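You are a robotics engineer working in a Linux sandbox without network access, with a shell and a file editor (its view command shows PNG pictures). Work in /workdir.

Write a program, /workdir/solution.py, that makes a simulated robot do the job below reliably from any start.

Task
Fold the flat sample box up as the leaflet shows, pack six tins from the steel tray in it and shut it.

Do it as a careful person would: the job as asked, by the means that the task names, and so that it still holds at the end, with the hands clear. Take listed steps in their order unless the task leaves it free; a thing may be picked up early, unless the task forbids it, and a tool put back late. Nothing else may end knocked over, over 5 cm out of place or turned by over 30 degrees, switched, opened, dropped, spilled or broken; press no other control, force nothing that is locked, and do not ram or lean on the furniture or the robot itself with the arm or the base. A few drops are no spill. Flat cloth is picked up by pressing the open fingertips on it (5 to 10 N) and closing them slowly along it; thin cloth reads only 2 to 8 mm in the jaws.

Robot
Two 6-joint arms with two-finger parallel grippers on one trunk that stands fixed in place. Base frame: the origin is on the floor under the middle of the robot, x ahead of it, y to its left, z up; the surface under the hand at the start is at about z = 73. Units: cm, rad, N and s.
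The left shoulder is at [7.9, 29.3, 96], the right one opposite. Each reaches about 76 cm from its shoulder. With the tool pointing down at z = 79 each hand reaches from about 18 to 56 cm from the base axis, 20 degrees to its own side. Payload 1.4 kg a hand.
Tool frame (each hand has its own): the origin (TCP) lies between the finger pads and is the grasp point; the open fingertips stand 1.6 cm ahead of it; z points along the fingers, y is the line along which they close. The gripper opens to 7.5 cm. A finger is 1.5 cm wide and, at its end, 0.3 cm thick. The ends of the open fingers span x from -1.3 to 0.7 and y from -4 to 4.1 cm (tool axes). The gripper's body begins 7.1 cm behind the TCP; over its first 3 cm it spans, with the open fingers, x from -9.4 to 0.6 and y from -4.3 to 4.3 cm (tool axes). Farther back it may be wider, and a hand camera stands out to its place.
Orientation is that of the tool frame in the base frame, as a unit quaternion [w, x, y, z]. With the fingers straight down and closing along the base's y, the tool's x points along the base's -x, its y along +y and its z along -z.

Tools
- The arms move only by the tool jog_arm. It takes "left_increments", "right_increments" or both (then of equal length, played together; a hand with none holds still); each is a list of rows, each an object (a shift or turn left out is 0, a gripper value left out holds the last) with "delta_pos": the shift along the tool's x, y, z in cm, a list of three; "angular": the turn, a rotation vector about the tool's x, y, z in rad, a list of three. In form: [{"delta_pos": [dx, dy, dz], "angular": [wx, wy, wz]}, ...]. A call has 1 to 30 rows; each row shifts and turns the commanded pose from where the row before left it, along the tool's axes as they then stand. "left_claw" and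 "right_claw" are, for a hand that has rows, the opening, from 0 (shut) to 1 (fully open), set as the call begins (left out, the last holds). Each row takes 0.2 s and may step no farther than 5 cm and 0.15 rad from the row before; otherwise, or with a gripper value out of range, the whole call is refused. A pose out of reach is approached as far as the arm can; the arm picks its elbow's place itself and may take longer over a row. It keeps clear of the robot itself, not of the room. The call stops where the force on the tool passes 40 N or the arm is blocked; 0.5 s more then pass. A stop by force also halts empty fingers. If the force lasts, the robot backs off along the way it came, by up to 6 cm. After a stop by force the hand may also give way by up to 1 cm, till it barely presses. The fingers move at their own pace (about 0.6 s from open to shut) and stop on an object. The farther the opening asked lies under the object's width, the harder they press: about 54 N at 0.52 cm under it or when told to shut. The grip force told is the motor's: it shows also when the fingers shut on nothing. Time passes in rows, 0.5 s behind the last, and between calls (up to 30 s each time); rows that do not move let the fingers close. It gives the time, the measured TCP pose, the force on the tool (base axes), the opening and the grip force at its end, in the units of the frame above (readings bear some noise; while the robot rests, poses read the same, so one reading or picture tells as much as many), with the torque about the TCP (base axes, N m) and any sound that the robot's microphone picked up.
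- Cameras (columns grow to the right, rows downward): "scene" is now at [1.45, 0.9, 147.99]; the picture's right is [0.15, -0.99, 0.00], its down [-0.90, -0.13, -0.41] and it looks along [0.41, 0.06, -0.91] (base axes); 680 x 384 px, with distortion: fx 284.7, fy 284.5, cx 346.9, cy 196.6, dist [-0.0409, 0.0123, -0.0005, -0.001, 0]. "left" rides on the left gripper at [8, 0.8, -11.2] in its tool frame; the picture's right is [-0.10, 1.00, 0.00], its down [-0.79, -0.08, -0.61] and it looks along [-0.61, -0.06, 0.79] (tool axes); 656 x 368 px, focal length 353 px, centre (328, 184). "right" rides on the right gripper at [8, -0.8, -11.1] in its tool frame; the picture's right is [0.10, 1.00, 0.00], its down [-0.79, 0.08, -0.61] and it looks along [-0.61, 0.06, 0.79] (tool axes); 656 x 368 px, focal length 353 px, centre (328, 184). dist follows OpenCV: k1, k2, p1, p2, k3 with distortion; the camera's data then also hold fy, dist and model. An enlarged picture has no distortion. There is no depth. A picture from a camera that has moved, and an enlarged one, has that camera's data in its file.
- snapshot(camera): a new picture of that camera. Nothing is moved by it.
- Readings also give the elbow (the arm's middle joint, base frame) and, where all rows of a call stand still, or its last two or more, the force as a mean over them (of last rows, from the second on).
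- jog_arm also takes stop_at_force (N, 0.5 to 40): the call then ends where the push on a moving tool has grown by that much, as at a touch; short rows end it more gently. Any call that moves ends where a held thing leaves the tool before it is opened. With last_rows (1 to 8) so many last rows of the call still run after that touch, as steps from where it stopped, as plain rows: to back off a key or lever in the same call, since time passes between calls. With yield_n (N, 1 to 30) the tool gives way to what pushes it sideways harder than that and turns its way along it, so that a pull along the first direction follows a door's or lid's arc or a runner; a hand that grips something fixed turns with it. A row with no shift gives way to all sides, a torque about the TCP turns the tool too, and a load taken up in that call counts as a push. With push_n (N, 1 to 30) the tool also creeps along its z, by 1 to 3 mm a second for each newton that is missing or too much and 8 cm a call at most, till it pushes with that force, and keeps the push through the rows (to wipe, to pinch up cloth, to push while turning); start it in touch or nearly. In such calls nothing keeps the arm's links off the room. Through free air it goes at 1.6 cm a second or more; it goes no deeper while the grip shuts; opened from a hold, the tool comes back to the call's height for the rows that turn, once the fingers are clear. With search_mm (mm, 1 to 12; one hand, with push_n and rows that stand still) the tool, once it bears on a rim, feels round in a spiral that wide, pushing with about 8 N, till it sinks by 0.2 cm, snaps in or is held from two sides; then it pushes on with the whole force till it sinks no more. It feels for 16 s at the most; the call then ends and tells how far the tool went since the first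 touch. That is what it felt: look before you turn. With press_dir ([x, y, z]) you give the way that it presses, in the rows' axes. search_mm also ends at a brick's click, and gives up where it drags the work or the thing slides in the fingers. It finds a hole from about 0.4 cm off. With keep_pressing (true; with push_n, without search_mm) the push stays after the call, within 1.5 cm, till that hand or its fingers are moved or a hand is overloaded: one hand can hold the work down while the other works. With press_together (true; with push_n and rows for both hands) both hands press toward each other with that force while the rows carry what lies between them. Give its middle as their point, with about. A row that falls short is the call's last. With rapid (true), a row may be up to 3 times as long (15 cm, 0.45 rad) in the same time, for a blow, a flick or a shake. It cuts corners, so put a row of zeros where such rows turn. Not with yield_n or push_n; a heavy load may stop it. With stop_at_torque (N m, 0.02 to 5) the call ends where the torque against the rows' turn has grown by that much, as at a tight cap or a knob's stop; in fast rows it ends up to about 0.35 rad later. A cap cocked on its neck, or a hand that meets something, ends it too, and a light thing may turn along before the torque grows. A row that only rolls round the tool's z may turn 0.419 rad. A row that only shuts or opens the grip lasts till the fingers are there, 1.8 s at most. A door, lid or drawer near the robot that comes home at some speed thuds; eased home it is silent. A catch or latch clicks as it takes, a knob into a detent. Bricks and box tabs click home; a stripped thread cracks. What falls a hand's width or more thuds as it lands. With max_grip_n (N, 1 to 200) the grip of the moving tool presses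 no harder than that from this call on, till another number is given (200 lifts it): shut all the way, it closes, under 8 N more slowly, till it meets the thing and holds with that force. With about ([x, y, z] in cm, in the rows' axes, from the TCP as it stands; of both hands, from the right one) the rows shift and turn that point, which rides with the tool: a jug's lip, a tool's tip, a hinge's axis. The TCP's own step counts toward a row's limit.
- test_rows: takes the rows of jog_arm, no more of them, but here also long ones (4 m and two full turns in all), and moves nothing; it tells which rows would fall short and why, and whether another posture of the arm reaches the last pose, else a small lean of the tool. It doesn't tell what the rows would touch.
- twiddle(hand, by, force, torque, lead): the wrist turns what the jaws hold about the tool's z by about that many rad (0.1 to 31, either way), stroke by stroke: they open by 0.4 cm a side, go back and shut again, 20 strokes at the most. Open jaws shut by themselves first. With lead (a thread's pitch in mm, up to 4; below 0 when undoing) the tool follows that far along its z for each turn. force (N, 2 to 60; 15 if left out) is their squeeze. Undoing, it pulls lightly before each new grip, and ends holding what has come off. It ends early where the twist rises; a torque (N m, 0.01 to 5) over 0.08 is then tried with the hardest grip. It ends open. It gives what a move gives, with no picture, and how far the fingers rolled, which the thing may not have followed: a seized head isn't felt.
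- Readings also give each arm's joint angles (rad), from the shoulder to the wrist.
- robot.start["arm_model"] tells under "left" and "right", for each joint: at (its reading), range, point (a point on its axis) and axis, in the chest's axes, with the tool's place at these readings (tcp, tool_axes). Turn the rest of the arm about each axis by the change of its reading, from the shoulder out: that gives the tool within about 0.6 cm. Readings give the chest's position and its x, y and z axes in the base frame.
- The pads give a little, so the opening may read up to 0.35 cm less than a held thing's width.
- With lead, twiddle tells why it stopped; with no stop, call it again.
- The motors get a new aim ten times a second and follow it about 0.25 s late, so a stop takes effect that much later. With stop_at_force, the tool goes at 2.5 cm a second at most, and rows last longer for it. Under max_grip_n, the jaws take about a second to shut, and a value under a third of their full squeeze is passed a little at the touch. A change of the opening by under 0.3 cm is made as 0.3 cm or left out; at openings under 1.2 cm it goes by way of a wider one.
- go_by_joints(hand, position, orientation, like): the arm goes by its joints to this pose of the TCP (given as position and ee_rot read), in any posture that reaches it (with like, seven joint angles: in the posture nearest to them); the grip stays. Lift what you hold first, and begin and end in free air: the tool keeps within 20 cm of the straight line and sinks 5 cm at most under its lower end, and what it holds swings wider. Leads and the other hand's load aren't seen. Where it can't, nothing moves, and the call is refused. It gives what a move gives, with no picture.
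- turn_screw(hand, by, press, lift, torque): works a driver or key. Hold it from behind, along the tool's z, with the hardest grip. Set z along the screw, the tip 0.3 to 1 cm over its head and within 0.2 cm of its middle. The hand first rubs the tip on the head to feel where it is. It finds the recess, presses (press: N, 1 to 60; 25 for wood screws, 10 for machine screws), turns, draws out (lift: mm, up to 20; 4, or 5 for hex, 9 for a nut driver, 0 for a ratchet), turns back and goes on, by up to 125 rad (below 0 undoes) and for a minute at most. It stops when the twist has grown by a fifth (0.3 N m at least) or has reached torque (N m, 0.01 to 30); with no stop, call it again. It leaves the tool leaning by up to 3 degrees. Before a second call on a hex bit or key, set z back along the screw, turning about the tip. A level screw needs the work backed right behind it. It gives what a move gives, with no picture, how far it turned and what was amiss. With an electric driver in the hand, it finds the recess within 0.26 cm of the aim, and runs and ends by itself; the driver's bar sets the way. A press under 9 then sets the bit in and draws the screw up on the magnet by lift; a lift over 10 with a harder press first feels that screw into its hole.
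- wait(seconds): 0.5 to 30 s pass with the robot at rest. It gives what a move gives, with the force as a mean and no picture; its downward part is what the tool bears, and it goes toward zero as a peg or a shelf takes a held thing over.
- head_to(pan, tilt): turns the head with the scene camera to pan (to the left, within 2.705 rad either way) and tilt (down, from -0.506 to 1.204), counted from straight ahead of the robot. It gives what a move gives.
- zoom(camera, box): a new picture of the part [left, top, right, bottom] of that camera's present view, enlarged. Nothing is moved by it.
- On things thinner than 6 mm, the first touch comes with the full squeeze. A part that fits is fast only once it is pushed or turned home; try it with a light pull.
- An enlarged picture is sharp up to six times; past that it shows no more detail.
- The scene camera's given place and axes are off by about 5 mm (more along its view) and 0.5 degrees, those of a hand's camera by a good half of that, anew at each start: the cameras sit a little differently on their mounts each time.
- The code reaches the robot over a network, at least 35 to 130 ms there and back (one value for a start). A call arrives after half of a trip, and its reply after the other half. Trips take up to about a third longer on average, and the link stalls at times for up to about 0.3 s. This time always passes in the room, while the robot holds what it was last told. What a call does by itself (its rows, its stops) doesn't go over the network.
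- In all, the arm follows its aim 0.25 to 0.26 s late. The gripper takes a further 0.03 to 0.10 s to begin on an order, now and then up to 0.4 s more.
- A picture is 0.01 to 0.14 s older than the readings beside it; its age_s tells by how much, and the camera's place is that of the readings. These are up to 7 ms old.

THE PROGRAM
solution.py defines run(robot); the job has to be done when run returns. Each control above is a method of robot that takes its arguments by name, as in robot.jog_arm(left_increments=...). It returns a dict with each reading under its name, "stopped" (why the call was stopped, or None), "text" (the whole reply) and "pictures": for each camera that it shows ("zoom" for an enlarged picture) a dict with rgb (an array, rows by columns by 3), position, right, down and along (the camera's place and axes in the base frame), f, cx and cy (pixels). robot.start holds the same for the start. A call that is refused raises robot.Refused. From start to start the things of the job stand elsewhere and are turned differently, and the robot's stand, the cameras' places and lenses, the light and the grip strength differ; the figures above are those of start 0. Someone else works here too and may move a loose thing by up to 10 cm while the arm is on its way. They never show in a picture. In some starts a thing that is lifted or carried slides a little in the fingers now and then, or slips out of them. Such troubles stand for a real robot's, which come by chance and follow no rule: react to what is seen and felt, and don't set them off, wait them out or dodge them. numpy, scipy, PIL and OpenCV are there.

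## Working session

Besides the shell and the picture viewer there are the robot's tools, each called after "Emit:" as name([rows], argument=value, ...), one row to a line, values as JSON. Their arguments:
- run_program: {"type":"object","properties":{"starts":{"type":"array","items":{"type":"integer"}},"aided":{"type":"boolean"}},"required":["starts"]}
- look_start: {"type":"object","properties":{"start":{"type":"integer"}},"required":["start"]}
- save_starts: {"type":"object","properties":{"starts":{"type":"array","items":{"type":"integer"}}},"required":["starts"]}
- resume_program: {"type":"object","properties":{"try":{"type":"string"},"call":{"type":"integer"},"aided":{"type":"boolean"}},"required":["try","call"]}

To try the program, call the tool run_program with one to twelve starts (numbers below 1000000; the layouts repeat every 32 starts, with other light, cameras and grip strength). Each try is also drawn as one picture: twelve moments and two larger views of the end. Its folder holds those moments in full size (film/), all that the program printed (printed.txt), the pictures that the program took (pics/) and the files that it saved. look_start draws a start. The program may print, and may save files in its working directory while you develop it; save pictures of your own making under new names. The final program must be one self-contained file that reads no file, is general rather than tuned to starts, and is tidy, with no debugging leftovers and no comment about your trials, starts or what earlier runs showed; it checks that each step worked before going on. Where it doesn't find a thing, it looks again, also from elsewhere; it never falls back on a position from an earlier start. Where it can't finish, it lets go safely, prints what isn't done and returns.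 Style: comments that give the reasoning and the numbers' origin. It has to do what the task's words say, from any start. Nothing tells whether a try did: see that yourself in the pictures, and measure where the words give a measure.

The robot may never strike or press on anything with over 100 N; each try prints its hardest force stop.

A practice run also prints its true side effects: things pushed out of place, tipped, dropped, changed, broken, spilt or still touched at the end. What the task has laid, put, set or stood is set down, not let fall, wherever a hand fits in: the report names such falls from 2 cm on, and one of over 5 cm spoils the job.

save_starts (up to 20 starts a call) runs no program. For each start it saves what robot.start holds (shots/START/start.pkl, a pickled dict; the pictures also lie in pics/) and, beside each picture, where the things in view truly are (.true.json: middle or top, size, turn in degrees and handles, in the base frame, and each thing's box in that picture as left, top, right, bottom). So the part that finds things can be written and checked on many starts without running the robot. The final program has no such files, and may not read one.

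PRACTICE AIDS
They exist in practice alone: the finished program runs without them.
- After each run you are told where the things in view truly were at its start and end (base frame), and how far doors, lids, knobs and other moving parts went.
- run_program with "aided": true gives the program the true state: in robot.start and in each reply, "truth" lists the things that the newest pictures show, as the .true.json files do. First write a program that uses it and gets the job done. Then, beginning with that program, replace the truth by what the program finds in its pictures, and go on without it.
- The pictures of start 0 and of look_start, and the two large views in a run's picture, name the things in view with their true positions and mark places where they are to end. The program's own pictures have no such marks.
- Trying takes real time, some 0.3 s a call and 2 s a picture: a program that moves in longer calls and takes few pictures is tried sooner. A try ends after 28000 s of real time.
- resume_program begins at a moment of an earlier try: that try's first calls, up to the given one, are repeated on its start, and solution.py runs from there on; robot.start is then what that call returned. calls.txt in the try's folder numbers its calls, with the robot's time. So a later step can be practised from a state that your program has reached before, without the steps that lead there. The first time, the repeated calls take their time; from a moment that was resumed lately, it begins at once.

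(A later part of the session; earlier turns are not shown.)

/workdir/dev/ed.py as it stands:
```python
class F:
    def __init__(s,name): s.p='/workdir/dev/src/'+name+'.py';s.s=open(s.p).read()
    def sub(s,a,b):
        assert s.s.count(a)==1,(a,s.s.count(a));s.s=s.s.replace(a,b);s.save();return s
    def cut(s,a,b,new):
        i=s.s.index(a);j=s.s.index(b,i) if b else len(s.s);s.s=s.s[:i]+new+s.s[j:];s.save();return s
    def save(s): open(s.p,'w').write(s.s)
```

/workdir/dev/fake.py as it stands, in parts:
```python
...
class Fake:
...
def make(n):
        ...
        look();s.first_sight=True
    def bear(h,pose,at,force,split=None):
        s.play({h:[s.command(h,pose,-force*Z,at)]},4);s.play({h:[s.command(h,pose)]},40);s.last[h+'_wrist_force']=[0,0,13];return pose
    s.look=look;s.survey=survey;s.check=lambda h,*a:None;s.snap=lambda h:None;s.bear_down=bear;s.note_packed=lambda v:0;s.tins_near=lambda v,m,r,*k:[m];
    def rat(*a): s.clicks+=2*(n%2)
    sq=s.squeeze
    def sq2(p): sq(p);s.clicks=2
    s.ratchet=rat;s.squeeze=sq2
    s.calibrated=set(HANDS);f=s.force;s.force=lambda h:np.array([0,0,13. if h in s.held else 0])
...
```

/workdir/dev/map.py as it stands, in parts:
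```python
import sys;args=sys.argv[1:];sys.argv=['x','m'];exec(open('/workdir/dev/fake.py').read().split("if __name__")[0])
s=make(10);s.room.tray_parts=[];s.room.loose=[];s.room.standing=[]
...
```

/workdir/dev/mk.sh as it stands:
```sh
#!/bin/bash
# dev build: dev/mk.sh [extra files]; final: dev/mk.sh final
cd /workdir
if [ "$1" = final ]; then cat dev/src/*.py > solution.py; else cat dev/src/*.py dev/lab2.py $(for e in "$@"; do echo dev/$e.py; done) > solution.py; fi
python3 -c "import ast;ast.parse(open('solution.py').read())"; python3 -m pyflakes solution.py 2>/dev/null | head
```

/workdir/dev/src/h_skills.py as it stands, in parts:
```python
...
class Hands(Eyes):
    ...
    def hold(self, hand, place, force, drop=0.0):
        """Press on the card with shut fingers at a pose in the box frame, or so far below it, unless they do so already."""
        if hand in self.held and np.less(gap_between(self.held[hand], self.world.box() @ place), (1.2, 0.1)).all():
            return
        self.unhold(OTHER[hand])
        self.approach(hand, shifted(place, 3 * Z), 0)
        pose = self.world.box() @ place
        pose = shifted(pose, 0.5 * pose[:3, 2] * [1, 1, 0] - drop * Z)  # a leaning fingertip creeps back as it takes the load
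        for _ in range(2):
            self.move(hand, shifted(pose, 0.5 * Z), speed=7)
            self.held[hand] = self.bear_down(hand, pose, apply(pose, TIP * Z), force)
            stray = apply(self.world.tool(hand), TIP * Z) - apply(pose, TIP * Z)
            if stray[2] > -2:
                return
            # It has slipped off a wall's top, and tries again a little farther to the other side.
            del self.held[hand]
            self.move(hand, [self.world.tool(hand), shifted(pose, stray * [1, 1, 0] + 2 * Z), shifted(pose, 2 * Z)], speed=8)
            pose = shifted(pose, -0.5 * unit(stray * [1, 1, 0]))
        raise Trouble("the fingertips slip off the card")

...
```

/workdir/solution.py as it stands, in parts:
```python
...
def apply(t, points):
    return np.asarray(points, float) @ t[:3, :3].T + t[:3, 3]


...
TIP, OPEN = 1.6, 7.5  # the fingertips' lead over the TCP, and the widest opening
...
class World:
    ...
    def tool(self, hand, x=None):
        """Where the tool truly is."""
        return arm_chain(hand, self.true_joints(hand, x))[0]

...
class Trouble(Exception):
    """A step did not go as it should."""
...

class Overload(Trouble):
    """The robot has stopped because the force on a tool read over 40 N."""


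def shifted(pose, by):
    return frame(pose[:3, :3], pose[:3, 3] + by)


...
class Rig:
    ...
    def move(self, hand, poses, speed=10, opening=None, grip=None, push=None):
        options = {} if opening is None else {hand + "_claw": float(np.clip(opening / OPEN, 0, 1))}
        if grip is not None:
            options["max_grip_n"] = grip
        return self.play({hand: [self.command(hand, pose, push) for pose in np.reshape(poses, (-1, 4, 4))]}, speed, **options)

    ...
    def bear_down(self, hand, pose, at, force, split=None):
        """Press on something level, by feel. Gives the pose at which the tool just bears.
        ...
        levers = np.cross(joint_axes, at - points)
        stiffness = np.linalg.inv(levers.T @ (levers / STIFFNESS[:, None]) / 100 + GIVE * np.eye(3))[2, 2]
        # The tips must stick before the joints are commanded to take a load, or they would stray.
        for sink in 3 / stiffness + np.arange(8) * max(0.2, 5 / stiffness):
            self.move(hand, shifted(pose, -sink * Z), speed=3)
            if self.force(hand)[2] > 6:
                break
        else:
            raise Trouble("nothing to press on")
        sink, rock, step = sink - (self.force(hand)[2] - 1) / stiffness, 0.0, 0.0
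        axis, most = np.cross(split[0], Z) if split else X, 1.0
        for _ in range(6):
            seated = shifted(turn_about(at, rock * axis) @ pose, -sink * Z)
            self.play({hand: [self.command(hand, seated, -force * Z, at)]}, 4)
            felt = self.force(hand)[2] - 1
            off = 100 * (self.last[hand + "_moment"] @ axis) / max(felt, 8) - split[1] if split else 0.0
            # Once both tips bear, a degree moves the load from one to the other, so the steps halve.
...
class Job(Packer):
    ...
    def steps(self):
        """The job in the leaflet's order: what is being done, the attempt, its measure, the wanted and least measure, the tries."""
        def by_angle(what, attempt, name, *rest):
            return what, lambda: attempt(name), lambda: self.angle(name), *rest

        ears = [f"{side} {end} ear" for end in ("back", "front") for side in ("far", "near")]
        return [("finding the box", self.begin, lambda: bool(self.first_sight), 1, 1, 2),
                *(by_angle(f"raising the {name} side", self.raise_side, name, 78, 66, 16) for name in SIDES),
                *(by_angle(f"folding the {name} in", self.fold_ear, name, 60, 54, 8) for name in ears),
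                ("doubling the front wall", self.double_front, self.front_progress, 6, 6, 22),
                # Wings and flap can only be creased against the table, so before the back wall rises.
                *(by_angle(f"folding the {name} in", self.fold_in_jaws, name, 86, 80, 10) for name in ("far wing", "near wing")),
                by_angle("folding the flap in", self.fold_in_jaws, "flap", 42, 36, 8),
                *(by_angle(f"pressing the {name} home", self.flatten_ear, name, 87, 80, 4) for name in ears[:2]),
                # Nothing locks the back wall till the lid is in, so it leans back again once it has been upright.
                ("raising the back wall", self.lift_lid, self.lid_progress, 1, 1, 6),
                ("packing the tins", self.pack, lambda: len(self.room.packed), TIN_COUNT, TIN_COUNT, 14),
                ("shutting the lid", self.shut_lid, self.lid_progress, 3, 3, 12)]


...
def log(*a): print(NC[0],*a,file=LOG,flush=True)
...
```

```bash
cd /workdir; cat > dev/t.py <<'E'
exec(open('/workdir/dev/ed.py').read())
r=F('f_rig')
r.sub('''class Overload(Trouble):''','''class Missed(Trouble):
    """The fingertips have come down beside what they were to press on."""


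class Overload(Trouble):''')
r.sub('''raise Trouble("nothing to press on")''','''raise Missed("nothing to press on")''')
h=F('h_skills')
h.cut('''            self.held[hand] = self.bear_down(hand, pose, apply(pose, TIP * Z), force)''','''            self.move(hand, [self.world.tool(hand), shifted(pose, stray''','''            tip = apply(pose, TIP * Z)
            with suppress(Missed):
                seated = self.bear_down(hand, pose, tip, force)
                if apply(self.world.tool(hand), TIP * Z)[2] > tip[2] - 2:
                    self.held[hand] = seated
                    return
            # It has slipped off a wall's top, and tries again a little farther to the other side.
            stray = apply(self.world.tool(hand), TIP * Z) - tip
''')
j=F('j_job')
j.sub('''self.flatten_ear, name, 87, 80, 4)''','''self.flatten_ear, name, 87, 80, 8)''')
E
python3 dev/t.py; grep -n "def hold" -A24 dev/src/h_skills.py; dev/mk.sh final; wc solution.py
python3 - <<'E'
import ast,re
src=open('/workdir/solution.py').read();t=ast.parse(src)
names=set()
for n in ast.walk(t):
    if isinstance(n,(ast.FunctionDef,ast.ClassDef)): names.add(n.name)
    if isinstance(n,ast.Attribute) and isinstance(n.ctx,ast.Store): names.add(n.attr)
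    if isinstance(n,(ast.Import,ast.ImportFrom)): names|={(a.asname or a.name) for a in n.names}
for n in t.body:
    if isinstance(n,ast.Assign):
        for k in ast.walk(n):
            if isinstance(k,ast.Name) and isinstance(k.ctx,ast.Store): names.add(k.id)
print('once:',[n for n in names if len(re.findall(r'\b'+n+r'\b',src))<2])
for f in ast.walk(t):
    if isinstance(f,ast.FunctionDef):
        used={k.id for k in ast.walk(f) if isinstance(k,ast.Name) and isinstance(k.ctx,ast.Load)}
        st={k.id for k in ast.walk(f) if isinstance(k,ast.Name) and isinstance(k.ctx,ast.Store)}|{a.arg for a in f.args.args}
        u=[x for x in st-used if x not in('_','self')]
        if u: print(f.name,u)
E
grep -niE "trial|\brun [0-9]|start [0-9]|starts|debug|todo|earlier run|truth|open\(|pickle|print\(|layout|tried" solution.py; sed -n 1,40p solution.py
```

```text
253:    def hold(self, hand, place, force, drop=0.0):
254-        """Press on the card with shut fingers at a pose in the box frame, or so far below it, unless they do so already."""
255-        if hand in self.held and np.less(gap_between(self.held[hand], self.world.box() @ place), (1.2, 0.1)).all():
256-            return
257-        self.unhold(OTHER[hand])
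258-        self.approach(hand, shifted(place, 3 * Z), 0)
259-        pose = self.world.box() @ place
260-        pose = shifted(pose, 0.5 * pose[:3, 2] * [1, 1, 0] - drop * Z)  # a leaning fingertip creeps back as it takes the load
261-        for _ in range(2):
262-            self.move(hand, shifted(pose, 0.5 * Z), speed=7)
263-            tip = apply(pose, TIP * Z)
264-            with suppress(Missed):
265-                seated = self.bear_down(hand, pose, tip, force)
266-                if apply(self.world.tool(hand), TIP * Z)[2] > tip[2] - 2:
267-                    self.held[hand] = seated
268-                    return
269-            # It has slipped off a wall's top, and tries again a little farther to the other side.
270-            stray = apply(self.world.tool(hand), TIP * Z) - tip
271-            self.move(hand, [self.world.tool(hand), shifted(pose, stray * [1, 1, 0] + 2 * Z), shifted(pose, 2 * Z)], speed=8)
272-            pose = shifted(pose, -0.5 * unit(stray * [1, 1, 0]))
273-        raise Trouble("the fingertips slip off the card")
274-
275-    def following(self, box, name, point, shapes, turns, openings, sides=(1, -1), touched=(), care=0.03):
276-        """Fingertips come down beside a panel and follow its outer face through some shapes.
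277-
  2637  19613 148400 solution.py
once: ['run']
scattered ['pose']
615:        slots = np.concatenate([SLOT[key] for key in SLOT if key.startswith(view.camera + "_")])
2195:        # The work may have drawn it too near the table's edge. And a step that keeps failing is tried elsewhere.
2439:                print(f"While {what}: {trouble}.")
2631:        print("The box is folded, holds six tins and is shut.")
2633:        print(f"Failed at {step}. Not done: " + "; ".join(what for what, *_ in steps) + ".")
"""Fold the flat sample box as its leaflet shows, pack six tins in it and shut it.

The card is modelled as stiff panels on creases. That model, together with the errors of the
cameras' and hands' readings, is fitted to the card's cut edges in each picture. Every fold is
planned on it, checked for reach and for clearance, made, and then looked at; it is repeated
till the picture shows that it has taken. Units: cm, N and s; angles in degrees where they
describe the card, in rad elsewhere.
"""
import re
from contextlib import suppress
from copy import copy
from itertools import islice, permutations, product

import cv2
import numpy as np
from scipy.optimize import linear_sum_assignment
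from scipy.spatial.distance import cdist
from scipy.spatial.transform import Rotation

# ---------------------------------------------------------------- geometry
X, Y, Z = np.eye(3)
rad, deg = np.radians, np.degrees


def unit(v):
    v = np.asarray(v, float)
    return v / np.linalg.norm(v, axis=-1, keepdims=True)


def rot(v):
    """Rotation matrix of a rotation vector."""
    angle = float(np.linalg.norm(v))
    if angle < 1e-12:
        return np.eye(3)
    x, y, z = np.asarray(v) / angle
    k = np.array([[0, -z, y], [z, 0, -x], [-y, x, 0]])
    return np.eye(3) + np.sin(angle) * k + (1 - np.cos(angle)) * k @ k


def rotvec(m):
```

```bash
cd /workdir; cat dev/src/f_rig.py | sed -n 1,125p; sed -n 175,330p dev/src/f_rig.py
```

```text
# ---------------------------------------------------------------- moving and looking
class Trouble(Exception):
    """A step did not go as it should."""


class Jam(Trouble):
    """The card resists more than a crease does."""


class Missed(Trouble):
    """The fingertips have come down beside what they were to press on."""


class Overload(Trouble):
    """The robot has stopped because the force on a tool read over 40 N."""


def shifted(pose, by):
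    return frame(pose[:3, :3], pose[:3, 3] + by)


def between(a, b, share):
    turn = rot(share * rotvec(a[:3, :3].T @ b[:3, :3]))
    return frame(a[:3, :3] @ turn, a[:3, 3] + share * (b[:3, 3] - a[:3, 3]))


def gap_between(a, b):
    """Distance and angle between two poses."""
    return np.linalg.norm(b[:3, 3] - a[:3, 3]), np.linalg.norm(rotvec(a[:3, :3].T @ b[:3, :3]))


def read_pose(reply, hand):
    return frame(Rotation.from_quat(np.roll(reply[hand + "_ee_rot"], -1)).as_matrix(), reply[hand + "_position"])


STIFFNESS = np.array([300.0, 380.0, 290.0, 13.0, 11.0, 12.0])  # N m per rad
GIVE = 0.01  # cm per N that pads and gears give, unseen by the readings
TIN_GRIP = np.array([-0.25, 0, 0.9])  # where a tin's axis crosses the pads
# Where the hands wait: high, and out of the head camera's way.
PARKED = {"left": frame(axes(-Z, [-1, -0.3, 0]), [30, 38, 99]), "right": frame(axes(-Z, -X), [32, -46, 99])}


class Rig:
    """The robot's calls in terms of true poses, and the world model kept up with them."""

    def __init__(self, robot):
        self.robot, self.world = robot, World()
        self.last = robot.start
        self.world.note_readings(self.last)
        self.aim = {hand: read_pose(self.last, hand) for hand in HANDS}  # as commanded
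        self.room = Room()
        self.held = {}  # the true poses of hands that hold the box
        self.carrying = {}  # for a hand that has a tin: where it took it
        self.claw = dict.fromkeys(HANDS, 1.0)  # as commanded
        self.clicks = 0
        self.random = np.random.default_rng(0)

    def call(self, name, **arguments):
        try:
            reply = getattr(self.robot, name)(**arguments)
        except self.robot.Refused as refusal:
            raise Trouble(f"{name} was refused: {refusal}") from refusal
        self.clicks += sum(line.count("click") for line in reply["text"].split("heard:")[1:])
        if "left_position" in reply:
            self.last = reply
            self.world.note_readings(reply)
        return reply

    def command(self, hand, pose, push=None, at=None):
        """What to command for the tool to be at this pose while it pushes with a force at a point."""
        if push is None:
            return self.world.reading_for(hand, pose)
        reading = self.world.reading_for(hand, shifted(pose, GIVE * push))
        q = arm_angles(hand, reading)[0]
        unloaded, points, joint_axes = arm_chain(hand, q)
        at = apply(pose, TIP * Z) if at is None else at
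        torque = np.sum(joint_axes * np.cross(at - points, push), 1) / 100
        return arm_chain(hand, q + torque / STIFFNESS)[0] @ inverse(unloaded) @ reading

    def play(self, paths, speed, resumes=3, **options):
        """Run through commanded poses, both hands in step, at about speed cm/s."""
        paths = {hand: [self.aim[hand], *path] for hand, path in paths.items()}
        legs = max(map(len, paths.values())) - 1
        rows = {hand: [path[0]] for hand, path in paths.items()}
        for leg in range(legs):
            ends = {hand: (path[min(leg, len(path) - 1)], path[min(leg + 1, len(path) - 1)]) for hand, path in paths.items()}
            shift, turn = np.max([gap_between(*pair) for pair in ends.values()], 0)
            count = int(max(1, np.ceil(max(shift, 8 * turn) / (0.2 * speed)), np.ceil(max(shift / 4.5, turn / 0.14))))
            for hand, pair in ends.items():
                rows[hand] += [between(*pair, (k + 1) / count) for k in range(count)]
        total = max(map(len, rows.values())) - 1
        self.claw = {hand: options.get(hand + "_claw", claw) for hand, claw in self.claw.items()}
        for first in range(0, total, 30):
            steps = {hand + "_increments": [{"delta_pos": d[:3, 3].tolist(), "angular": rotvec(d[:3, :3]).tolist()}
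                                            for d in (inverse(a) @ b for a, b in zip(poses[first:first + 30], poses[first + 1:]))]
                     for hand, poses in rows.items()}
            reply = self.call("jog_arm", **steps, **options)
            cut_short = reply["stopped"] or "out of reach" in reply["text"]
            for hand in rows:
                self.aim[hand] = read_pose(reply, hand) if cut_short else rows[hand][min(first + 30, total)]
            # The robot takes card that touches both open jaws for a held thing, and stops where it comes free.
            freed = re.search(r"row (\d+) \((\w+) hand\): the held thing left", reply["text"])
            if freed and self.claw[freed[2]] > 0 and resumes:
                return self.play({hand: poses[first + int(freed[1]):] for hand, poses in rows.items()}, 1.05 * speed, resumes - 1, **options)
            if cut_short:
                reason = reply["stopped"] or "a pose was out of reach"
                raise (Overload if "force on the tool" in reason else Trouble)(reason)
        return reply

    def move(self, hand, poses, speed=10, opening=None, grip=None, push=None):
        options = {} if opening is None else {hand + "_claw": float(np.clip(opening / OPEN, 0, 1))}
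        if grip is not None:
            options["max_grip_n"] = grip
        return self.play({hand: [self.command(hand, pose, push) for pose in np.reshape(poses, (-1, 4, 4))]}, speed, **options)

    def set_jaws(self, hand, opening, grip=None, rows=3):
        options = {hand + "_claw": float(np.clip(opening / OPEN, 0, 1)), **({} if grip is None else {"max_grip_n": grip})}
        return self.play({hand: [self.aim[hand]] * rows}, 10, **options)

    def force(self, hand):
        return np.array(self.last[hand + "_wrist_force"])

    def bear_down(self, hand, pose, at, force, split=None):
    def balls(self, hand):
        return arm_balls(hand, self.world.tool(hand), self.world.true_joints(hand), self.world.opening[hand])

    def route(self, hand, goal, opening):
        """The shortest clear way, as poses with the room round each: straight in the joints, by way of a place near each end."""
        ends = np.array([self.here(hand), goal])
        stage = Stage(opening, self.world.frames(), other=self.balls(OTHER[hand]))
        tight = self.room.clearance(hand, ends, arm_angles(hand, ends)[0], stage)

        def line(a, b, pitch):
            """Poses so many radians apart, and the room round each."""
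            q = np.linspace(a, b, 2 + int(np.abs(b - a).max() / pitch))[1:]
            poses = np.array([arm_chain(hand, angles)[0] for angles in q])
            return poses, self.room.clearance(hand, poses, q, stage)

        def clear(a, b):
            # A quick test, then one so fine that no fingertip slips through a panel. Close to a tight end the way may be tight too.
            return all(np.all(room >= (tight - 0.15 + 0.12 * cdist(poses[:, :3, 3], ends[:, :3, 3])).min(1).clip(None, 0.3))
                       for poses, room in (line(a, b, pitch) for pitch in (0.1, 0.025)))

        def aside(pose, q):
            """Joint angles for places higher up, drawn back and aside that can be reached from this one."""
            inward = unit((arm_base(hand) - pose[:3, 3]) * [1, 1, 0])
            shifts = [height * (Z + share * inward) for height in (0, 6, 12, 20) for share in (0, 0.6)]
            shifts += [height * Z + way for height in (0, 5) for way in (-5 * pose[:3, 2], -10 * pose[:3, 2], 7 * X, -7 * X, 7 * Y, -7 * Y)]
            vias, room = self.room.reach(hand, frames_of(pose[:3, :3], pose[:3, 3] + np.array(shifts[2:])))
            return [via for via in vias[room > 0.06] if clear(q, via)]

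        def scattered(pose, q):
            """The same for the roomiest of many random postures: near a joint's limit, the hand has to turn to get out."""
            poses = np.array([arm_chain(hand, via)[0] for via in q + self.random.normal(0, 0.22, (400, 6))])
            vias, room = self.room.reach(hand, poses)
            poses, vias = poses[room > 0.06], vias[room > 0.06]
            vias = vias[np.argsort(-self.room.clearance(hand, poses, vias, stage))]
            return list(islice((via for via in vias[:120] if clear(q, via)), 12))

        def ways():
            start, end = q = arm_angles(hand, ends)[0]
            yield q
            for around in (aside, scattered):
                firsts, lasts = ([angles, *around(pose, angles)] for pose, angles in zip(ends, q))
                for middle in ([], [arm_angles(hand, PARKED[hand])[0]]):
                    found = [np.array([start, a, *middle, b, end]) for a in firsts for b in lasts]
                    yield from sorted(found, key=lambda way: np.linalg.norm(np.diff(way, axis=0), axis=1).sum())[::1 + len(found) // 150]

        for q in ways():
            legs = [(a, b) for a, b in zip(q, q[1:]) if np.any(a != b)]
            if all(clear(a, b) for a, b in sorted(legs, key=lambda leg: -np.abs(leg[0] - leg[1]).max())):
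                return [step for a, b in legs for step in zip(*line(a, b, 0.025))]
        return None

    def travel(self, hand, goal, opening=None):
        present = self.world.opening[hand]
        way = self.route(hand, goal, present if opening is None else opening)
        if way is None:
            raise Trouble(f"no clear way for the {hand} hand")
        rows = [self.here(hand)] * (3 if opening is not None and opening < present - 1 else 1)  # the jaws narrow first
        # The arm cuts corners by up to half a row, so the rows are short where there is little room.
        for pose, room in way[:-1]:
            shift, turn = gap_between(rows[-1], pose)
            if max(shift, 30 * turn) > np.clip(1 + room, 1.5, 3.2):
                rows.append(pose)
        self.move(hand, [*rows[1:], goal], speed=22, opening=opening, grip=None if opening is None else 200)
        # In free air the tool follows within 0.5 cm; more means that a stop has changed the robot's command.
        shift, turn = gap_between(self.aim[hand], read_pose(self.last, hand))
        if shift > 0.7 or turn > 0.03:
            self.aim[hand] = read_pose(self.last, hand)
            self.move(hand, goal)

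    def unhold(self, hand):
        if hand in self.held:
            pose = self.held.pop(hand)
            self.move(hand, [pose, shifted(pose, 3 * Z)], speed=8)

    def draw_back(self, hand, pose):
        """Withdraw by 5 cm: along the fingers and up, or as nearly so as the arm can."""
        inward = unit((arm_base(hand) - pose[:3, 3]) * [1, 1, 0])
        ends = [shifted(pose, 5 * unit(way)) for way in (0.4 * Z - pose[:3, 2], -pose[:3, 2], Z, Z + 0.6 * inward, Z - 0.6 * inward, Z + 1.5 * inward)]
        self.move(hand, max(ends, key=lambda end: min(self.room.reach(hand, end)[1], 0.05)), speed=7)

    def park(self, hand):
        """Take a hand out of the way. Where the model knows no clear way from it, it first draws back."""
        self.unhold(hand)
        for _ in range(4):
            here = self.here(hand)
            if gap_between(here, PARKED[hand])[0] < 3:
                return
            with suppress(Trouble):
                if self.route(hand, PARKED[hand], self.world.opening[hand]) is not None:
                    return self.travel(hand, PARKED[hand])
                self.draw_back(hand, here)
        raise Trouble(f"no clear way to park the {hand} hand")
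```

```bash
cd /workdir; grep -n "def approach" -A14 dev/src/g_eyes.py; cat > /tmp/fk2.py <<'E'
import sys
sys.argv=['x','d','19']
s=open('/workdir/dev/fake.py').read()
s=s.replace("    def bear(h,pose,at,force,split=None):\n","    cnt=[0]\n    def bear(h,pose,at,force,split=None):\n        if sys._getframe(1).f_code.co_name=='hold':\n            cnt[0]+=1\n            if cnt[0]%2:\n                s.move(h,shifted(pose,[0,-0.9,-1.5]));log('MISSED');raise Missed('nothing to press on')\n")
exec(s)
E
timeout 300 python3 /tmp/fk2.py; grep -c MISSED /tmp/fkd/log19.txt; grep -A3 MISSED /tmp/fkd/log19.txt | tail -8 | cut -c1-120; dev/mk.sh final; cat dev/src/*.py | cmp - solution.py && echo same; cp -r dev/src dev/src_bak_076
```

```text
206:    def approach(self, hand, place, opening):
207-        """Take a hand to a pose given in the box frame, with the other out of the way unless it holds, and look from there."""
208-        if OTHER[hand] not in self.held:
209-            self.park(OTHER[hand])
210-        self.unhold(hand)
211-        if hand not in self.calibrated:
212-            self.calibrate(hand)
213-        self.travel(hand, self.world.box() @ place, opening)
214-        self.check(hand)
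19 e 30 44,-16,-27 OK 589 calls 21s ['dr42.5,-21.0,-27.0', 'sr41.0,-21.0,6.0', 'sr41.0,-22.5,6.0'] []
12
549 l tip 3.0,6.8,7.5 z -0.07,-0.67,-0.74 e -0.0,-0.0,0.0 F 0,0,0 M -0.00,0.06,0.03 w 0.27 0
550 l tip 3.0,7.3,6.0 z -0.07,-0.67,-0.74 e -0.0,-0.0,0.0 F 0,0,0 M -0.00,0.06,0.03 w 0.27 0
551 l tip 3.1,10.6,1.3 z -0.03,-0.51,-0.86 e -0.0,-0.0,0.0 F 0,0,0 M -0.00,0.06,0.03 w 0.27 0
--
582 MISSED
583 r tip 0.1,4.5,7.0 z 0.00,0.00,-1.00 e -0.0,0.0,-0.0 F 0,0,0 M 0.04,-0.02,0.00 w 0.27 0
584 r tip 0.1,5.0,5.5 z 0.00,0.00,-1.00 e -0.0,0.0,-0.0 F 0,0,0 M 0.04,-0.02,0.00 w 0.27 0
585 r tip 0.6,4.9,4.3 z 0.02,-0.01,-1.00 e -0.0,0.0,-0.0 F 0,0,0 M 0.04,-0.02,0.00 w 0.27 0
same
```

Emit:
run_program(starts=[168,170,175,177,178,180,183,184,185,186,187,190], aided=false)

```text
start 168: the program ran to its end; ended at 1262 s after 839 calls; force stops 0; side effects: none; picture: runs/076_start168/film.png
truly, at the start (base frame, cm): flat sample box middle [39.9, -9.2, 73.1], turned -154.0 degrees; tin middle [54.8, 10.2, 74.5], turned -59.0 degrees; flat sample box inside top [40.0, -9.4, 73.3], turned -154.0 degrees; tin middle [46.4, 25.0, 74.5], turned -174.0 degrees; tin middle [59.0, 16.5, 74.5], turned -82.0 degrees; tin middle [48.5, 14.4, 74.5], turned -105.0 degrees; tin middle [52.7, 20.8, 74.5], turned -128.0 degrees; tin middle [42.2, 18.7, 74.5], turned -151.0 degrees; flat sample box right front ear middle [24.6, -5.2, 73.1], turned to -0.0 degrees (shut 90.0, open 0.0); flat sample box front wall middle [35.6, -0.1, 73.1], turned to -0.0 degrees (shut 90.0, open 0.0); flat sample box wall top middle [34.4, 2.4, 73.1], turned to -0.0 degrees (shut 90.0, open 0.0); flat sample box right side middle [29.0, -14.4, 73.1], turned to 0.0 degrees (shut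 90.0, open 0.0); flat sample box inner wall middle [33.2, 4.9, 73.1], turned to 0.0 degrees (shut 90.0, open 0.0); flat sample box right back ear middle [33.4, -23.5, 73.1], turned to 0.0 degrees (shut 90.0, open 0.0); flat sample box left front ear middle [46.4, 5.3, 73.1], turned to -0.0 degrees (shut 90.0, open 0.0); flat sample box back wall middle [44.3, -18.3, 73.1], turned to -0.0 degrees (shut 90.0, open 0.0)
truly, at the end (base frame, cm): flat sample box middle [41.6, -21.0, 73.1], turned -176.0 degrees; tin middle [47.1, -18.2, 74.4], turned -82.0 degrees; tin middle [36.5, -25.0, 74.4], turned 79.0 degrees; tin middle [41.8, -18.8, 74.4], turned -57.0 degrees; tin middle [35.8, -19.1, 74.4], turned -84.0 degrees; flat sample box right back ear middle [35.2, -28.8, 75.6], turned to 89.4 degrees (shut 90.0, open 0.0); flat sample box back wall middle [42.1, -28.7, 75.6], turned to 87.8 degrees (shut 90.0, open 0.0); flat sample box right lid wing middle [32.6, -22.0, 75.8], turned to 94.1 degrees (shut 90.0, open 0.0); flat sample box lid middle [41.6, -21.6, 77.7], turned to 94.8 degrees (shut 90.0, open 0.0); flat sample box right side middle [31.9, -21.6, 75.6], turned to 89.7 degrees (shut 90.0, open 0.0); steel tray middle [50.6, 17.6, 73.6], turned -124.0 degrees; flat sample box left lid wing middle [50.6, -20.8, 75.8], turned to 95.7 degrees (shut 90.0, open 0.0); flat sample box left side middle [51.2, -20.3, 75.6], turned to 89.7 degrees (shut 90.0, open 0.0); flat sample box wall top middle [41.1, -13.6, 78.0], turned to 91.1 degrees (shut 90.0, open 0.0); flat sample box right front ear middle [34.3, -14.1, 75.6], turned to 89.6 degrees (shut 90.0, open 0.0); flat sample box lid flap middle [41.1, -14.4, 75.4], turned to 84.2 degrees (shut 90.0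, open 0.0)
truly, parts that move: flat sample box right front ear turns from 90 (shut) to 0 (open) degrees: -0 at the start, -7.5 to 143 on the way, 89.6 at the end; flat sample box front wall turns from 90 (shut) to 0 (open) degrees: -0 at the start, -2.3 to 93.5 on the way, 89.4 at the end; flat sample box wall top turns from 90 (shut) to 0 (open) degrees: -0 at the start, -0.4 to 108 on the way, 91.1 at the end; flat sample box right side turns from 90 (shut) to 0 (open) degrees: 0 at the start, 0 to 139.8 on the way, 89.7 at the end; flat sample box inner wall turns from 90 (shut) to 0 (open) degrees: 0 at the start, -0.1 to 108.4 on the way, 88.6 at the end; flat sample box right back ear turns from 90 (shut) to 0 (open) degrees: 0 at the start, -7.5 to 172 on the way, 89.4 at the end; flat sample box left front ear turns from 90 (shut) to 0 (open) degrees: -0 at the start, -17.3 to 142.6 on the way, 89.6 at the end; flat sample box back wall turns from 90 (shut) to 0 (open) degrees: -0 at the start, -1.2 to 90.7 on the way, 87.8 at the end
While pressing the far back ear home: the fingertips slip off the card.
While packing the tins: a tin is not where it was.
The box is folded, holds six tins and is shut.

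start 170: the program ran to its end; ended at 1256 s after 889 calls; force stops 1, the hardest at 40 N; side effects: none; picture: runs/076_start170/film.png
truly, at the start (base frame, cm): flat sample box middle [38.3, -23.4, 73.1], turned -177.0 degrees; tin middle [41.4, 8.4, 74.5], turned 61.0 degrees; flat sample box inside top [38.3, -23.5, 73.3], turned -177.0 degrees; tin middle [51.5, 12.2, 74.5], turned 38.0 degrees; tin middle [37.7, 18.5, 74.5], turned 130.0 degrees; tin middle [48.3, 5.3, 74.5], turned 15.0 degrees; tin middle [44.6, 15.3, 74.5], turned 84.0 degrees; tin middle [34.5, 11.6, 74.5], turned 107.0 degrees; flat sample box front wall middle [37.8, -13.3, 73.1], turned to -0.0 degrees (shut 90.0, open 0.0); flat sample box wall top middle [37.7, -10.5, 73.1], turned to -0.0 degrees (shut 90.0, open 0.0); flat sample box inner wall middle [37.5, -7.7, 73.1], turned to -0.0 degrees (shut 90.0, open 0.0); flat sample box right front ear middle [25.7, -13.8, 73.1], turned to -0.0 degrees (shut 90.0, open 0.0); flat sample box right side middle [26.2, -24.0, 73.1], turned to 0.0 degrees (shut 90.0, open 0.0); flat sample box left front ear middle [49.9, -12.5, 73.1], turned to -0.0 degrees (shut 90.0, open 0.0); flat sample box left side middle [50.4, -22.8, 73.1], turned to 0.0 degrees (shut 90.0, open 0.0); steel tray middle [43.0, 11.9, 73.6], turned 65.0 degrees
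truly, at the end (base frame, cm): flat sample box middle [41.3, -19.8, 73.1], turned -176.0 degrees; tin middle [36.1, -23.9, 74.4], turned 97.0 degrees; flat sample box inside top [41.3, -20.0, 73.3], turned -176.0 degrees; tin middle [41.5, -23.2, 74.4], turned 174.0 degrees; tin middle [40.8, -17.2, 74.4], turned 124.0 degrees; tin middle [46.6, -22.9, 74.4], turned 132.0 degrees; tin middle [45.9, -16.7, 74.4], turned 59.0 degrees; tin middle [35.8, -17.9, 74.4], turned 76.0 degrees; flat sample box right back ear middle [34.9, -27.6, 75.6], turned to 89.8 degrees (shut 90.0, open 0.0); flat sample box back wall middle [41.8, -27.6, 75.6], turned to 87.7 degrees (shut 90.0, open 0.0); flat sample box right lid wing middle [32.4, -20.9, 75.8], turned to 96.0 degrees (shut 90.0, open 0.0); flat sample box lid middle [41.4, -20.5, 77.7], turned to 94.9 degrees (shut 90.0, open 0.0); flat sample box right side middle [31.7, -20.5, 75.6], turned to 89.7 degrees (shut 90.0, open 0.0); steel tray middle [43.0, 11.9, 73.6], turned 65.0 degrees; flat sample box left lid wing middle [50.3, -19.7, 75.9], turned to 97.3 degrees (shut 90.0, open 0.0); flat sample box left side middle [51.0, -19.2, 75.6], turned to 89.7 degrees (shut 90.0, open 0.0)
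truly, parts that move: flat sample box front wall turns from 90 (shut) to 0 (open) degrees: -0 at the start, -2.5 to 93.6 on the way, 89.4 at the end; flat sample box wall top turns from 90 (shut) to 0 (open) degrees: -0 at the start, -0.4 to 90.7 on the way, 88.9 at the end; flat sample box inner wall turns from 90 (shut) to 0 (open) degrees: -0 at the start, -0.1 to 109.8 on the way, 90.3 at the end; flat sample box right front ear turns from 90 (shut) to 0 (open) degrees: -0 at the start, -12.3 to 141.9 on the way, 89.6 at the end; flat sample box right side turns from 90 (shut) to 0 (open) degrees: 0 at the start, 0 to 142.4 on the way, 89.7 at the end; flat sample box left front ear turns from 90 (shut) to 0 (open) degrees: -0 at the start, -16.8 to 143.3 on the way, 89.6 at the end; flat sample box left side turns from 90 (shut) to 0 (open) degrees: 0 at the start, 0 to 144.5 on the way, 89.7 at the end; flat sample box right lid wing turns from 90 (shut) to 0 (open) degrees: 0 at the start, 0 to 171.7 on the way, 96 at the end
While raising the near side: stopped in row 2 (right hand): the force on the tool passed its limit at 40 N (the readings are from after the stop); the commanded pose is now the measured one.
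The box is folded, holds six tins and is shut.

start 175: the program ran to its end; ended at 1262 s after 840 calls; force stops 0; side effects: none; picture: runs/076_start175/film.png
truly, at the start (base frame, cm): flat sample box middle [44.3, -13.4, 73.1], turned 174.0 degrees; tin middle [43.4, 13.2, 74.5], turned -95.0 degrees; flat sample box inside top [44.3, -13.6, 73.3], turned 174.0 degrees; tin middle [50.4, 10.0, 74.5], turned -49.0 degrees; tin middle [39.6, 23.2, 74.5], turned -164.0 degrees; tin middle [53.5, 17.0, 74.5], turned -72.0 degrees; tin middle [36.5, 16.3, 74.5], turned -141.0 degrees; tin middle [46.6, 20.1, 74.5], turned -118.0 degrees; steel tray middle [45.0, 16.6, 73.6], turned -114.0 degrees; flat sample box right side middle [32.2, -12.2, 73.1], turned to 0.0 degrees (shut 90.0, open 0.0); flat sample box right front ear middle [33.3, -2.0, 73.1], turned to -0.0 degrees (shut 90.0, open 0.0); flat sample box right back ear middle [31.2, -22.2, 73.1], turned to 0.0 degrees (shut 90.0, open 0.0); flat sample box inner wall middle [45.9, 2.2, 73.1], turned to -0.0 degrees (shut 90.0, open 0.0); flat sample box wall top middle [45.6, -0.6, 73.1], turned to -0.0 degrees (shut 90.0, open 0.0); flat sample box front wall middle [45.3, -3.3, 73.1], turned to -0.0 degrees (shut 90.0, open 0.0); flat sample box back wall middle [43.2, -23.5, 73.1], turned to -0.0 degrees (shut 90.0, open 0.0)
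truly, at the end (base frame, cm): flat sample box middle [40.7, -20.1, 73.1], turned -175.0 degrees; tin middle [40.5, -23.9, 74.4], turned -109.0 degrees; flat sample box inside top [40.8, -20.3, 73.3], turned -175.0 degrees; tin middle [46.2, -22.7, 74.4], turned -145.0 degrees; tin middle [45.9, -16.6, 74.4], turned 168.0 degrees; tin middle [35.5, -24.3, 74.4], turned 98.0 degrees; tin middle [40.5, -17.7, 74.4], turned 130.0 degrees; tin middle [34.8, -18.2, 74.4], turned 175.0 degrees; flat sample box right back ear middle [34.5, -28.0, 75.6], turned to 89.5 degrees (shut 90.0, open 0.0); flat sample box back wall middle [41.4, -27.8, 75.6], turned to 87.6 degrees (shut 90.0, open 0.0); flat sample box right lid wing middle [31.7, -21.3, 75.8], turned to 93.0 degrees (shut 90.0, open 0.0); flat sample box lid middle [40.8, -20.8, 77.7], turned to 95.0 degrees (shut 90.0, open 0.0); flat sample box right side middle [31.1, -20.9, 75.6], turned to 89.7 degrees (shut 90.0, open 0.0); steel tray middle [45.0, 16.6, 73.6], turned -114.0 degrees; flat sample box left lid wing middle [49.8, -19.8, 75.8], turned to 94.3 degrees (shut 90.0, open 0.0); flat sample box left side middle [50.4, -19.3, 75.6], turned to 89.7 degrees (shut 90.0, open 0.0)
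truly, parts that move: flat sample box right side turns from 90 (shut) to 0 (open) degrees: 0 at the start, 0 to 149.2 on the way, 89.7 at the end; flat sample box right front ear turns from 90 (shut) to 0 (open) degrees: -0 at the start, -28.2 to 142.3 on the way, 89.6 at the end; flat sample box right back ear turns from 90 (shut) to 0 (open) degrees: 0 at the start, -28.4 to 172 on the way, 89.5 at the end; flat sample box inner wall turns from 90 (shut) to 0 (open) degrees: -0 at the start, -0 to 113.7 on the way, 85.7 at the end; flat sample box wall top turns from 90 (shut) to 0 (open) degrees: -0 at the start, -0.6 to 99.5 on the way, 93.5 at the end; flat sample box front wall turns from 90 (shut) to 0 (open) degrees: -0 at the start, -1.7 to 93.2 on the way, 89.4 at the end; flat sample box back wall turns from 90 (shut) to 0 (open) degrees: -0 at the start, -1.2 to 90.6 on the way, 87.6 at the end; flat sample box lid flap turns from 90 (shut) to 0 (open) degrees: 0 at the start, 0 to 113.7 on the way, 84.6 at the end
The box is folded, holds six tins and is shut.

start 177: the program ran to its end; ended at 1251 s after 858 calls; force stops 1, the hardest at 42 N; side effects: none; picture: runs/076_start177/film.png
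truly, at the start (base frame, cm): flat sample box middle [44.1, -15.6, 73.1], turned -166.0 degrees; tin middle [39.4, 15.9, 74.5], turned -115.0 degrees; tin middle [39.1, 23.5, 74.5], turned -138.0 degrees; tin middle [54.6, 16.4, 74.5], turned -23.0 degrees; tin middle [46.7, 23.7, 74.5], turned -92.0 degrees; tin middle [54.3, 24.0, 74.5], turned -46.0 degrees; tin middle [47.0, 16.1, 74.5], turned -69.0 degrees; flat sample box right front ear middle [29.9, -8.5, 73.1], turned to -0.0 degrees (shut 90.0, open 0.0); flat sample box front wall middle [41.7, -5.7, 73.1], turned to -0.0 degrees (shut 90.0, open 0.0); flat sample box wall top middle [41.0, -3.0, 73.1], turned to -0.0 degrees (shut 90.0, open 0.0); flat sample box inner wall middle [40.3, -0.4, 73.1], turned to -0.0 degrees (shut 90.0, open 0.0); flat sample box right side middle [32.3, -18.5, 73.1], turned to 0.0 degrees (shut 90.0, open 0.0); flat sample box left front ear middle [53.4, -2.7, 73.1], turned to -0.0 degrees (shut 90.0, open 0.0); flat sample box right back ear middle [34.8, -28.3, 73.1], turned to 0.0 degrees (shut 90.0, open 0.0); flat sample box back wall middle [46.5, -25.4, 73.1], turned to -0.0 degrees (shut 90.0, open 0.0); flat sample box left side middle [55.9, -12.7, 73.1], turned to 0.0 degrees (shut 90.0, open 0.0)
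truly, at the end (base frame, cm): flat sample box middle [41.9, -21.8, 73.1], turned -177.0 degrees; tin middle [41.6, -25.4, 74.4], turned 12.0 degrees; flat sample box inside top [41.9, -22.0, 73.3], turned -177.0 degrees; tin middle [46.8, -24.6, 74.4], turned -167.0 degrees; tin middle [36.2, -26.1, 74.4], turned 144.0 degrees; tin middle [46.9, -18.6, 74.4], turned -128.0 degrees; tin middle [41.6, -19.5, 74.4], turned -180.0 degrees; tin middle [35.9, -19.8, 74.4], turned -34.0 degrees; flat sample box right back ear middle [35.4, -29.5, 75.6], turned to 89.4 degrees (shut 90.0, open 0.0); flat sample box back wall middle [42.3, -29.5, 75.6], turned to 87.6 degrees (shut 90.0, open 0.0); flat sample box right lid wing middle [32.8, -22.8, 75.8], turned to 93.4 degrees (shut 90.0, open 0.0); flat sample box lid middle [41.9, -22.5, 77.7], turned to 95.0 degrees (shut 90.0, open 0.0); flat sample box right side middle [32.2, -22.3, 75.6], turned to 89.7 degrees (shut 90.0, open 0.0); steel tray middle [46.9, 19.9, 73.6], turned -88.0 degrees; flat sample box left lid wing middle [50.9, -21.8, 75.8], turned to 94.7 degrees (shut 90.0, open 0.0); flat sample box left side middle [51.5, -21.3, 75.6], turned to 89.7 degrees (shut 90.0, open 0.0)
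truly, parts that move: flat sample box right front ear turns from 90 (shut) to 0 (open) degrees: -0 at the start, -16.4 to 141.7 on the way, 89.6 at the end; flat sample box front wall turns from 90 (shut) to 0 (open) degrees: -0 at the start, -1.6 to 93.3 on the way, 89.4 at the end; flat sample box wall top turns from 90 (shut) to 0 (open) degrees: -0 at the start, -0.5 to 102.9 on the way, 92.6 at the end; flat sample box inner wall turns from 90 (shut) to 0 (open) degrees: -0 at the start, -0.8 to 109.7 on the way, 86.6 at the end; flat sample box right side turns from 90 (shut) to 0 (open) degrees: 0 at the start, 0 to 144.6 on the way, 89.7 at the end; flat sample box left front ear turns from 90 (shut) to 0 (open) degrees: -0 at the start, -24.3 to 139.6 on the way, 89.6 at the end; flat sample box right back ear turns from 90 (shut) to 0 (open) degrees: 0 at the start, -16.5 to 160 on the way, 89.4 at the end; flat sample box back wall turns from 90 (shut) to 0 (open) degrees: -0 at the start, -1.3 to 90.5 on the way, 87.6 at the end
While folding the near back ear in: stopped in row 1 (right hand): the force on the tool passed its limit at 42 N (the readings are from after the stop); the commanded pose is now the measured one.
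While pressing the far back ear home: the fingertips slip off the card.
While pressing the far back ear home: the fingertips slip off the card.
The box is folded, holds six tins and is shut.

start 178: the program ran to its end; ended at 1290 s after 852 calls; force stops 0; side effects: none; picture: runs/076_start178/film.png
truly, at the start (base frame, cm): flat sample box middle [42.4, -25.8, 73.1], turned 176.0 degrees; tin middle [54.7, 19.0, 74.5], turned 86.0 degrees; flat sample box inside top [42.4, -26.0, 73.3], turned 176.0 degrees; tin middle [44.0, 18.7, 74.5], turned 155.0 degrees; tin middle [38.7, 13.2, 74.5], turned -159.0 degrees; tin middle [44.3, 8.0, 74.5], turned 178.0 degrees; tin middle [49.2, 24.2, 74.5], turned 109.0 degrees; tin middle [49.5, 13.5, 74.5], turned 132.0 degrees; flat sample box right front ear middle [31.1, -14.7, 73.1], turned to -0.0 degrees (shut 90.0, open 0.0); flat sample box inner wall middle [43.6, -10.2, 73.1], turned to -0.0 degrees (shut 90.0, open 0.0); flat sample box wall top middle [43.4, -13.0, 73.1], turned to -0.0 degrees (shut 90.0, open 0.0); flat sample box right side middle [30.3, -24.9, 73.1], turned to -0.0 degrees (shut 90.0, open 0.0); flat sample box front wall middle [43.2, -15.7, 73.1], turned to -0.0 degrees (shut 90.0, open 0.0); tasting cup middle [55.5, 76.0, 76.3], turned -90.0 degrees; flat sample box right back ear middle [29.6, -35.0, 73.1], turned to 0.0 degrees (shut 90.0, open 0.0); flat sample box left front ear middle [55.2, -16.5, 73.1], turned to -0.0 degrees (shut 90.0, open 0.0)
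truly, at the end (base frame, cm): flat sample box middle [41.6, -20.9, 73.1], turned -176.0 degrees; tin middle [46.1, -18.0, 74.4], turned 91.0 degrees; flat sample box inside top [41.6, -21.1, 73.3], turned -176.0 degrees; tin middle [36.3, -24.9, 74.4], turned 40.0 degrees; tin middle [40.7, -18.0, 74.4], turned 9.0 degrees; tin middle [35.9, -19.1, 74.4], turned 118.0 degrees; flat sample box right back ear middle [35.1, -28.7, 75.6], turned to 89.4 degrees (shut 90.0, open 0.0); flat sample box back wall middle [42.1, -28.7, 75.6], turned to 87.5 degrees (shut 90.0, open 0.0); flat sample box right lid wing middle [32.5, -21.9, 76.1], turned to 92.8 degrees (shut 90.0, open 0.0); flat sample box lid middle [41.6, -21.6, 78.0], turned to 93.1 degrees (shut 90.0, open 0.0); flat sample box right side middle [31.9, -21.5, 75.6], turned to 89.6 degrees (shut 90.0, open 0.0); steel tray middle [46.7, 16.1, 73.6], turned 136.0 degrees; flat sample box left lid wing middle [50.6, -20.8, 76.1], turned to 95.7 degrees (shut 90.0, open 0.0); flat sample box wall top middle [41.1, -13.6, 78.0], turned to 93.3 degrees (shut 90.0, open 0.0); flat sample box left side middle [51.2, -20.3, 75.6], turned to 89.6 degrees (shut 90.0, open 0.0); flat sample box right front ear middle [34.4, -14.0, 75.6], turned to 89.6 degrees (shut 90.0, open 0.0)
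truly, parts that move: flat sample box right front ear turns from 90 (shut) to 0 (open) degrees: -0 at the start, -23.4 to 143 on the way, 89.6 at the end; flat sample box inner wall turns from 90 (shut) to 0 (open) degrees: -0 at the start, -0 to 109.9 on the way, 85.9 at the end; flat sample box wall top turns from 90 (shut) to 0 (open) degrees: -0 at the start, -0.3 to 97.1 on the way, 93.3 at the end; flat sample box right side turns from 90 (shut) to 0 (open) degrees: -0 at the start, -0 to 147.1 on the way, 89.6 at the end; flat sample box front wall turns from 90 (shut) to 0 (open) degrees: -0 at the start, -2.2 to 93.2 on the way, 89.4 at the end; flat sample box right back ear turns from 90 (shut) to 0 (open) degrees: 0 at the start, -23.6 to 172 on the way, 89.4 at the end; flat sample box left front ear turns from 90 (shut) to 0 (open) degrees: -0 at the start, -8.2 to 141.6 on the way, 89.6 at the end; flat sample box right lid wing turns from 90 (shut) to 0 (open) degrees: 0 at the start, 0 to 169.9 on the way, 92.8 at the end
The box is folded, holds six tins and is shut.

start 180: the program ran to its end; ended at 1328 s after 888 calls; force stops 0; side effects: none; picture: runs/076_start180/film.png
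truly, at the start (base frame, cm): flat sample box middle [54.5, -13.9, 73.1], turned 151.0 degrees; tin middle [53.2, 13.2, 74.5], turned -107.0 degrees; flat sample box inside top [54.5, -14.0, 73.3], turned 151.0 degrees; tin middle [52.1, 20.7, 74.5], turned -153.0 degrees; tin middle [60.7, 14.2, 74.5], turned -130.0 degrees; tin middle [59.7, 21.8, 74.5], turned -176.0 degrees; tin middle [58.6, 29.3, 74.5], turned 138.0 degrees; tin middle [51.1, 28.2, 74.5], turned 161.0 degrees; flat sample box right side middle [43.9, -8.0, 73.1], turned to 0.0 degrees (shut 90.0, open 0.0); flat sample box right back ear middle [39.1, -16.8, 73.1], turned to 0.0 degrees (shut 90.0, open 0.0); flat sample box right front ear middle [48.9, 1.0, 73.1], turned to -0.0 degrees (shut 90.0, open 0.0); flat sample box right lid wing middle [35.1, -26.0, 73.1], turned to 0.0 degrees (shut 90.0, open 0.0); flat sample box back wall middle [49.6, -22.7, 73.1], turned to -0.0 degrees (shut 90.0, open 0.0); flat sample box front wall middle [59.5, -5.0, 73.1], turned to -0.0 degrees (shut 90.0, open 0.0); flat sample box lid middle [44.9, -31.1, 73.1], turned to 0.0 degrees (shut 90.0, open 0.0); flat sample box wall top middle [60.8, -2.6, 73.1], turned to -0.0 degrees (shut 90.0, open 0.0)
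truly, at the end (base frame, cm): flat sample box middle [43.0, -20.4, 73.1], turned -169.0 degrees; flat sample box inside top [43.1, -20.5, 73.3], turned -169.0 degrees; tin middle [43.7, -24.1, 74.4], turned 99.0 degrees; tin middle [38.5, -25.0, 74.4], turned 42.0 degrees; tin middle [47.4, -17.1, 74.4], turned -75.0 degrees; tin middle [42.7, -18.4, 74.4], turned 171.0 degrees; tin middle [37.0, -19.3, 74.4], turned 161.0 degrees; flat sample box right back ear middle [37.7, -28.9, 75.6], turned to 89.4 degrees (shut 90.0, open 0.0); flat sample box back wall middle [44.5, -28.0, 75.6], turned to 87.6 degrees (shut 90.0, open 0.0); flat sample box right lid wing middle [34.0, -22.6, 75.8], turned to 87.9 degrees (shut 90.0, open 0.0); flat sample box right side middle [33.5, -22.2, 75.6], turned to 89.7 degrees (shut 90.0, open 0.0); flat sample box lid middle [43.2, -21.1, 77.7], turned to 95.0 degrees (shut 90.0, open 0.0); flat sample box right front ear middle [35.0, -14.5, 75.6], turned to 89.6 degrees (shut 90.0, open 0.0); flat sample box wall top middle [41.6, -13.2, 78.0], turned to 93.8 degrees (shut 90.0, open 0.0); flat sample box left lid wing middle [52.0, -19.1, 75.8], turned to 95.5 degrees (shut 90.0, open 0.0); flat sample box lid flap middle [41.8, -14.0, 75.4], turned to 84.6 degrees (shut 90.0, open 0.0)
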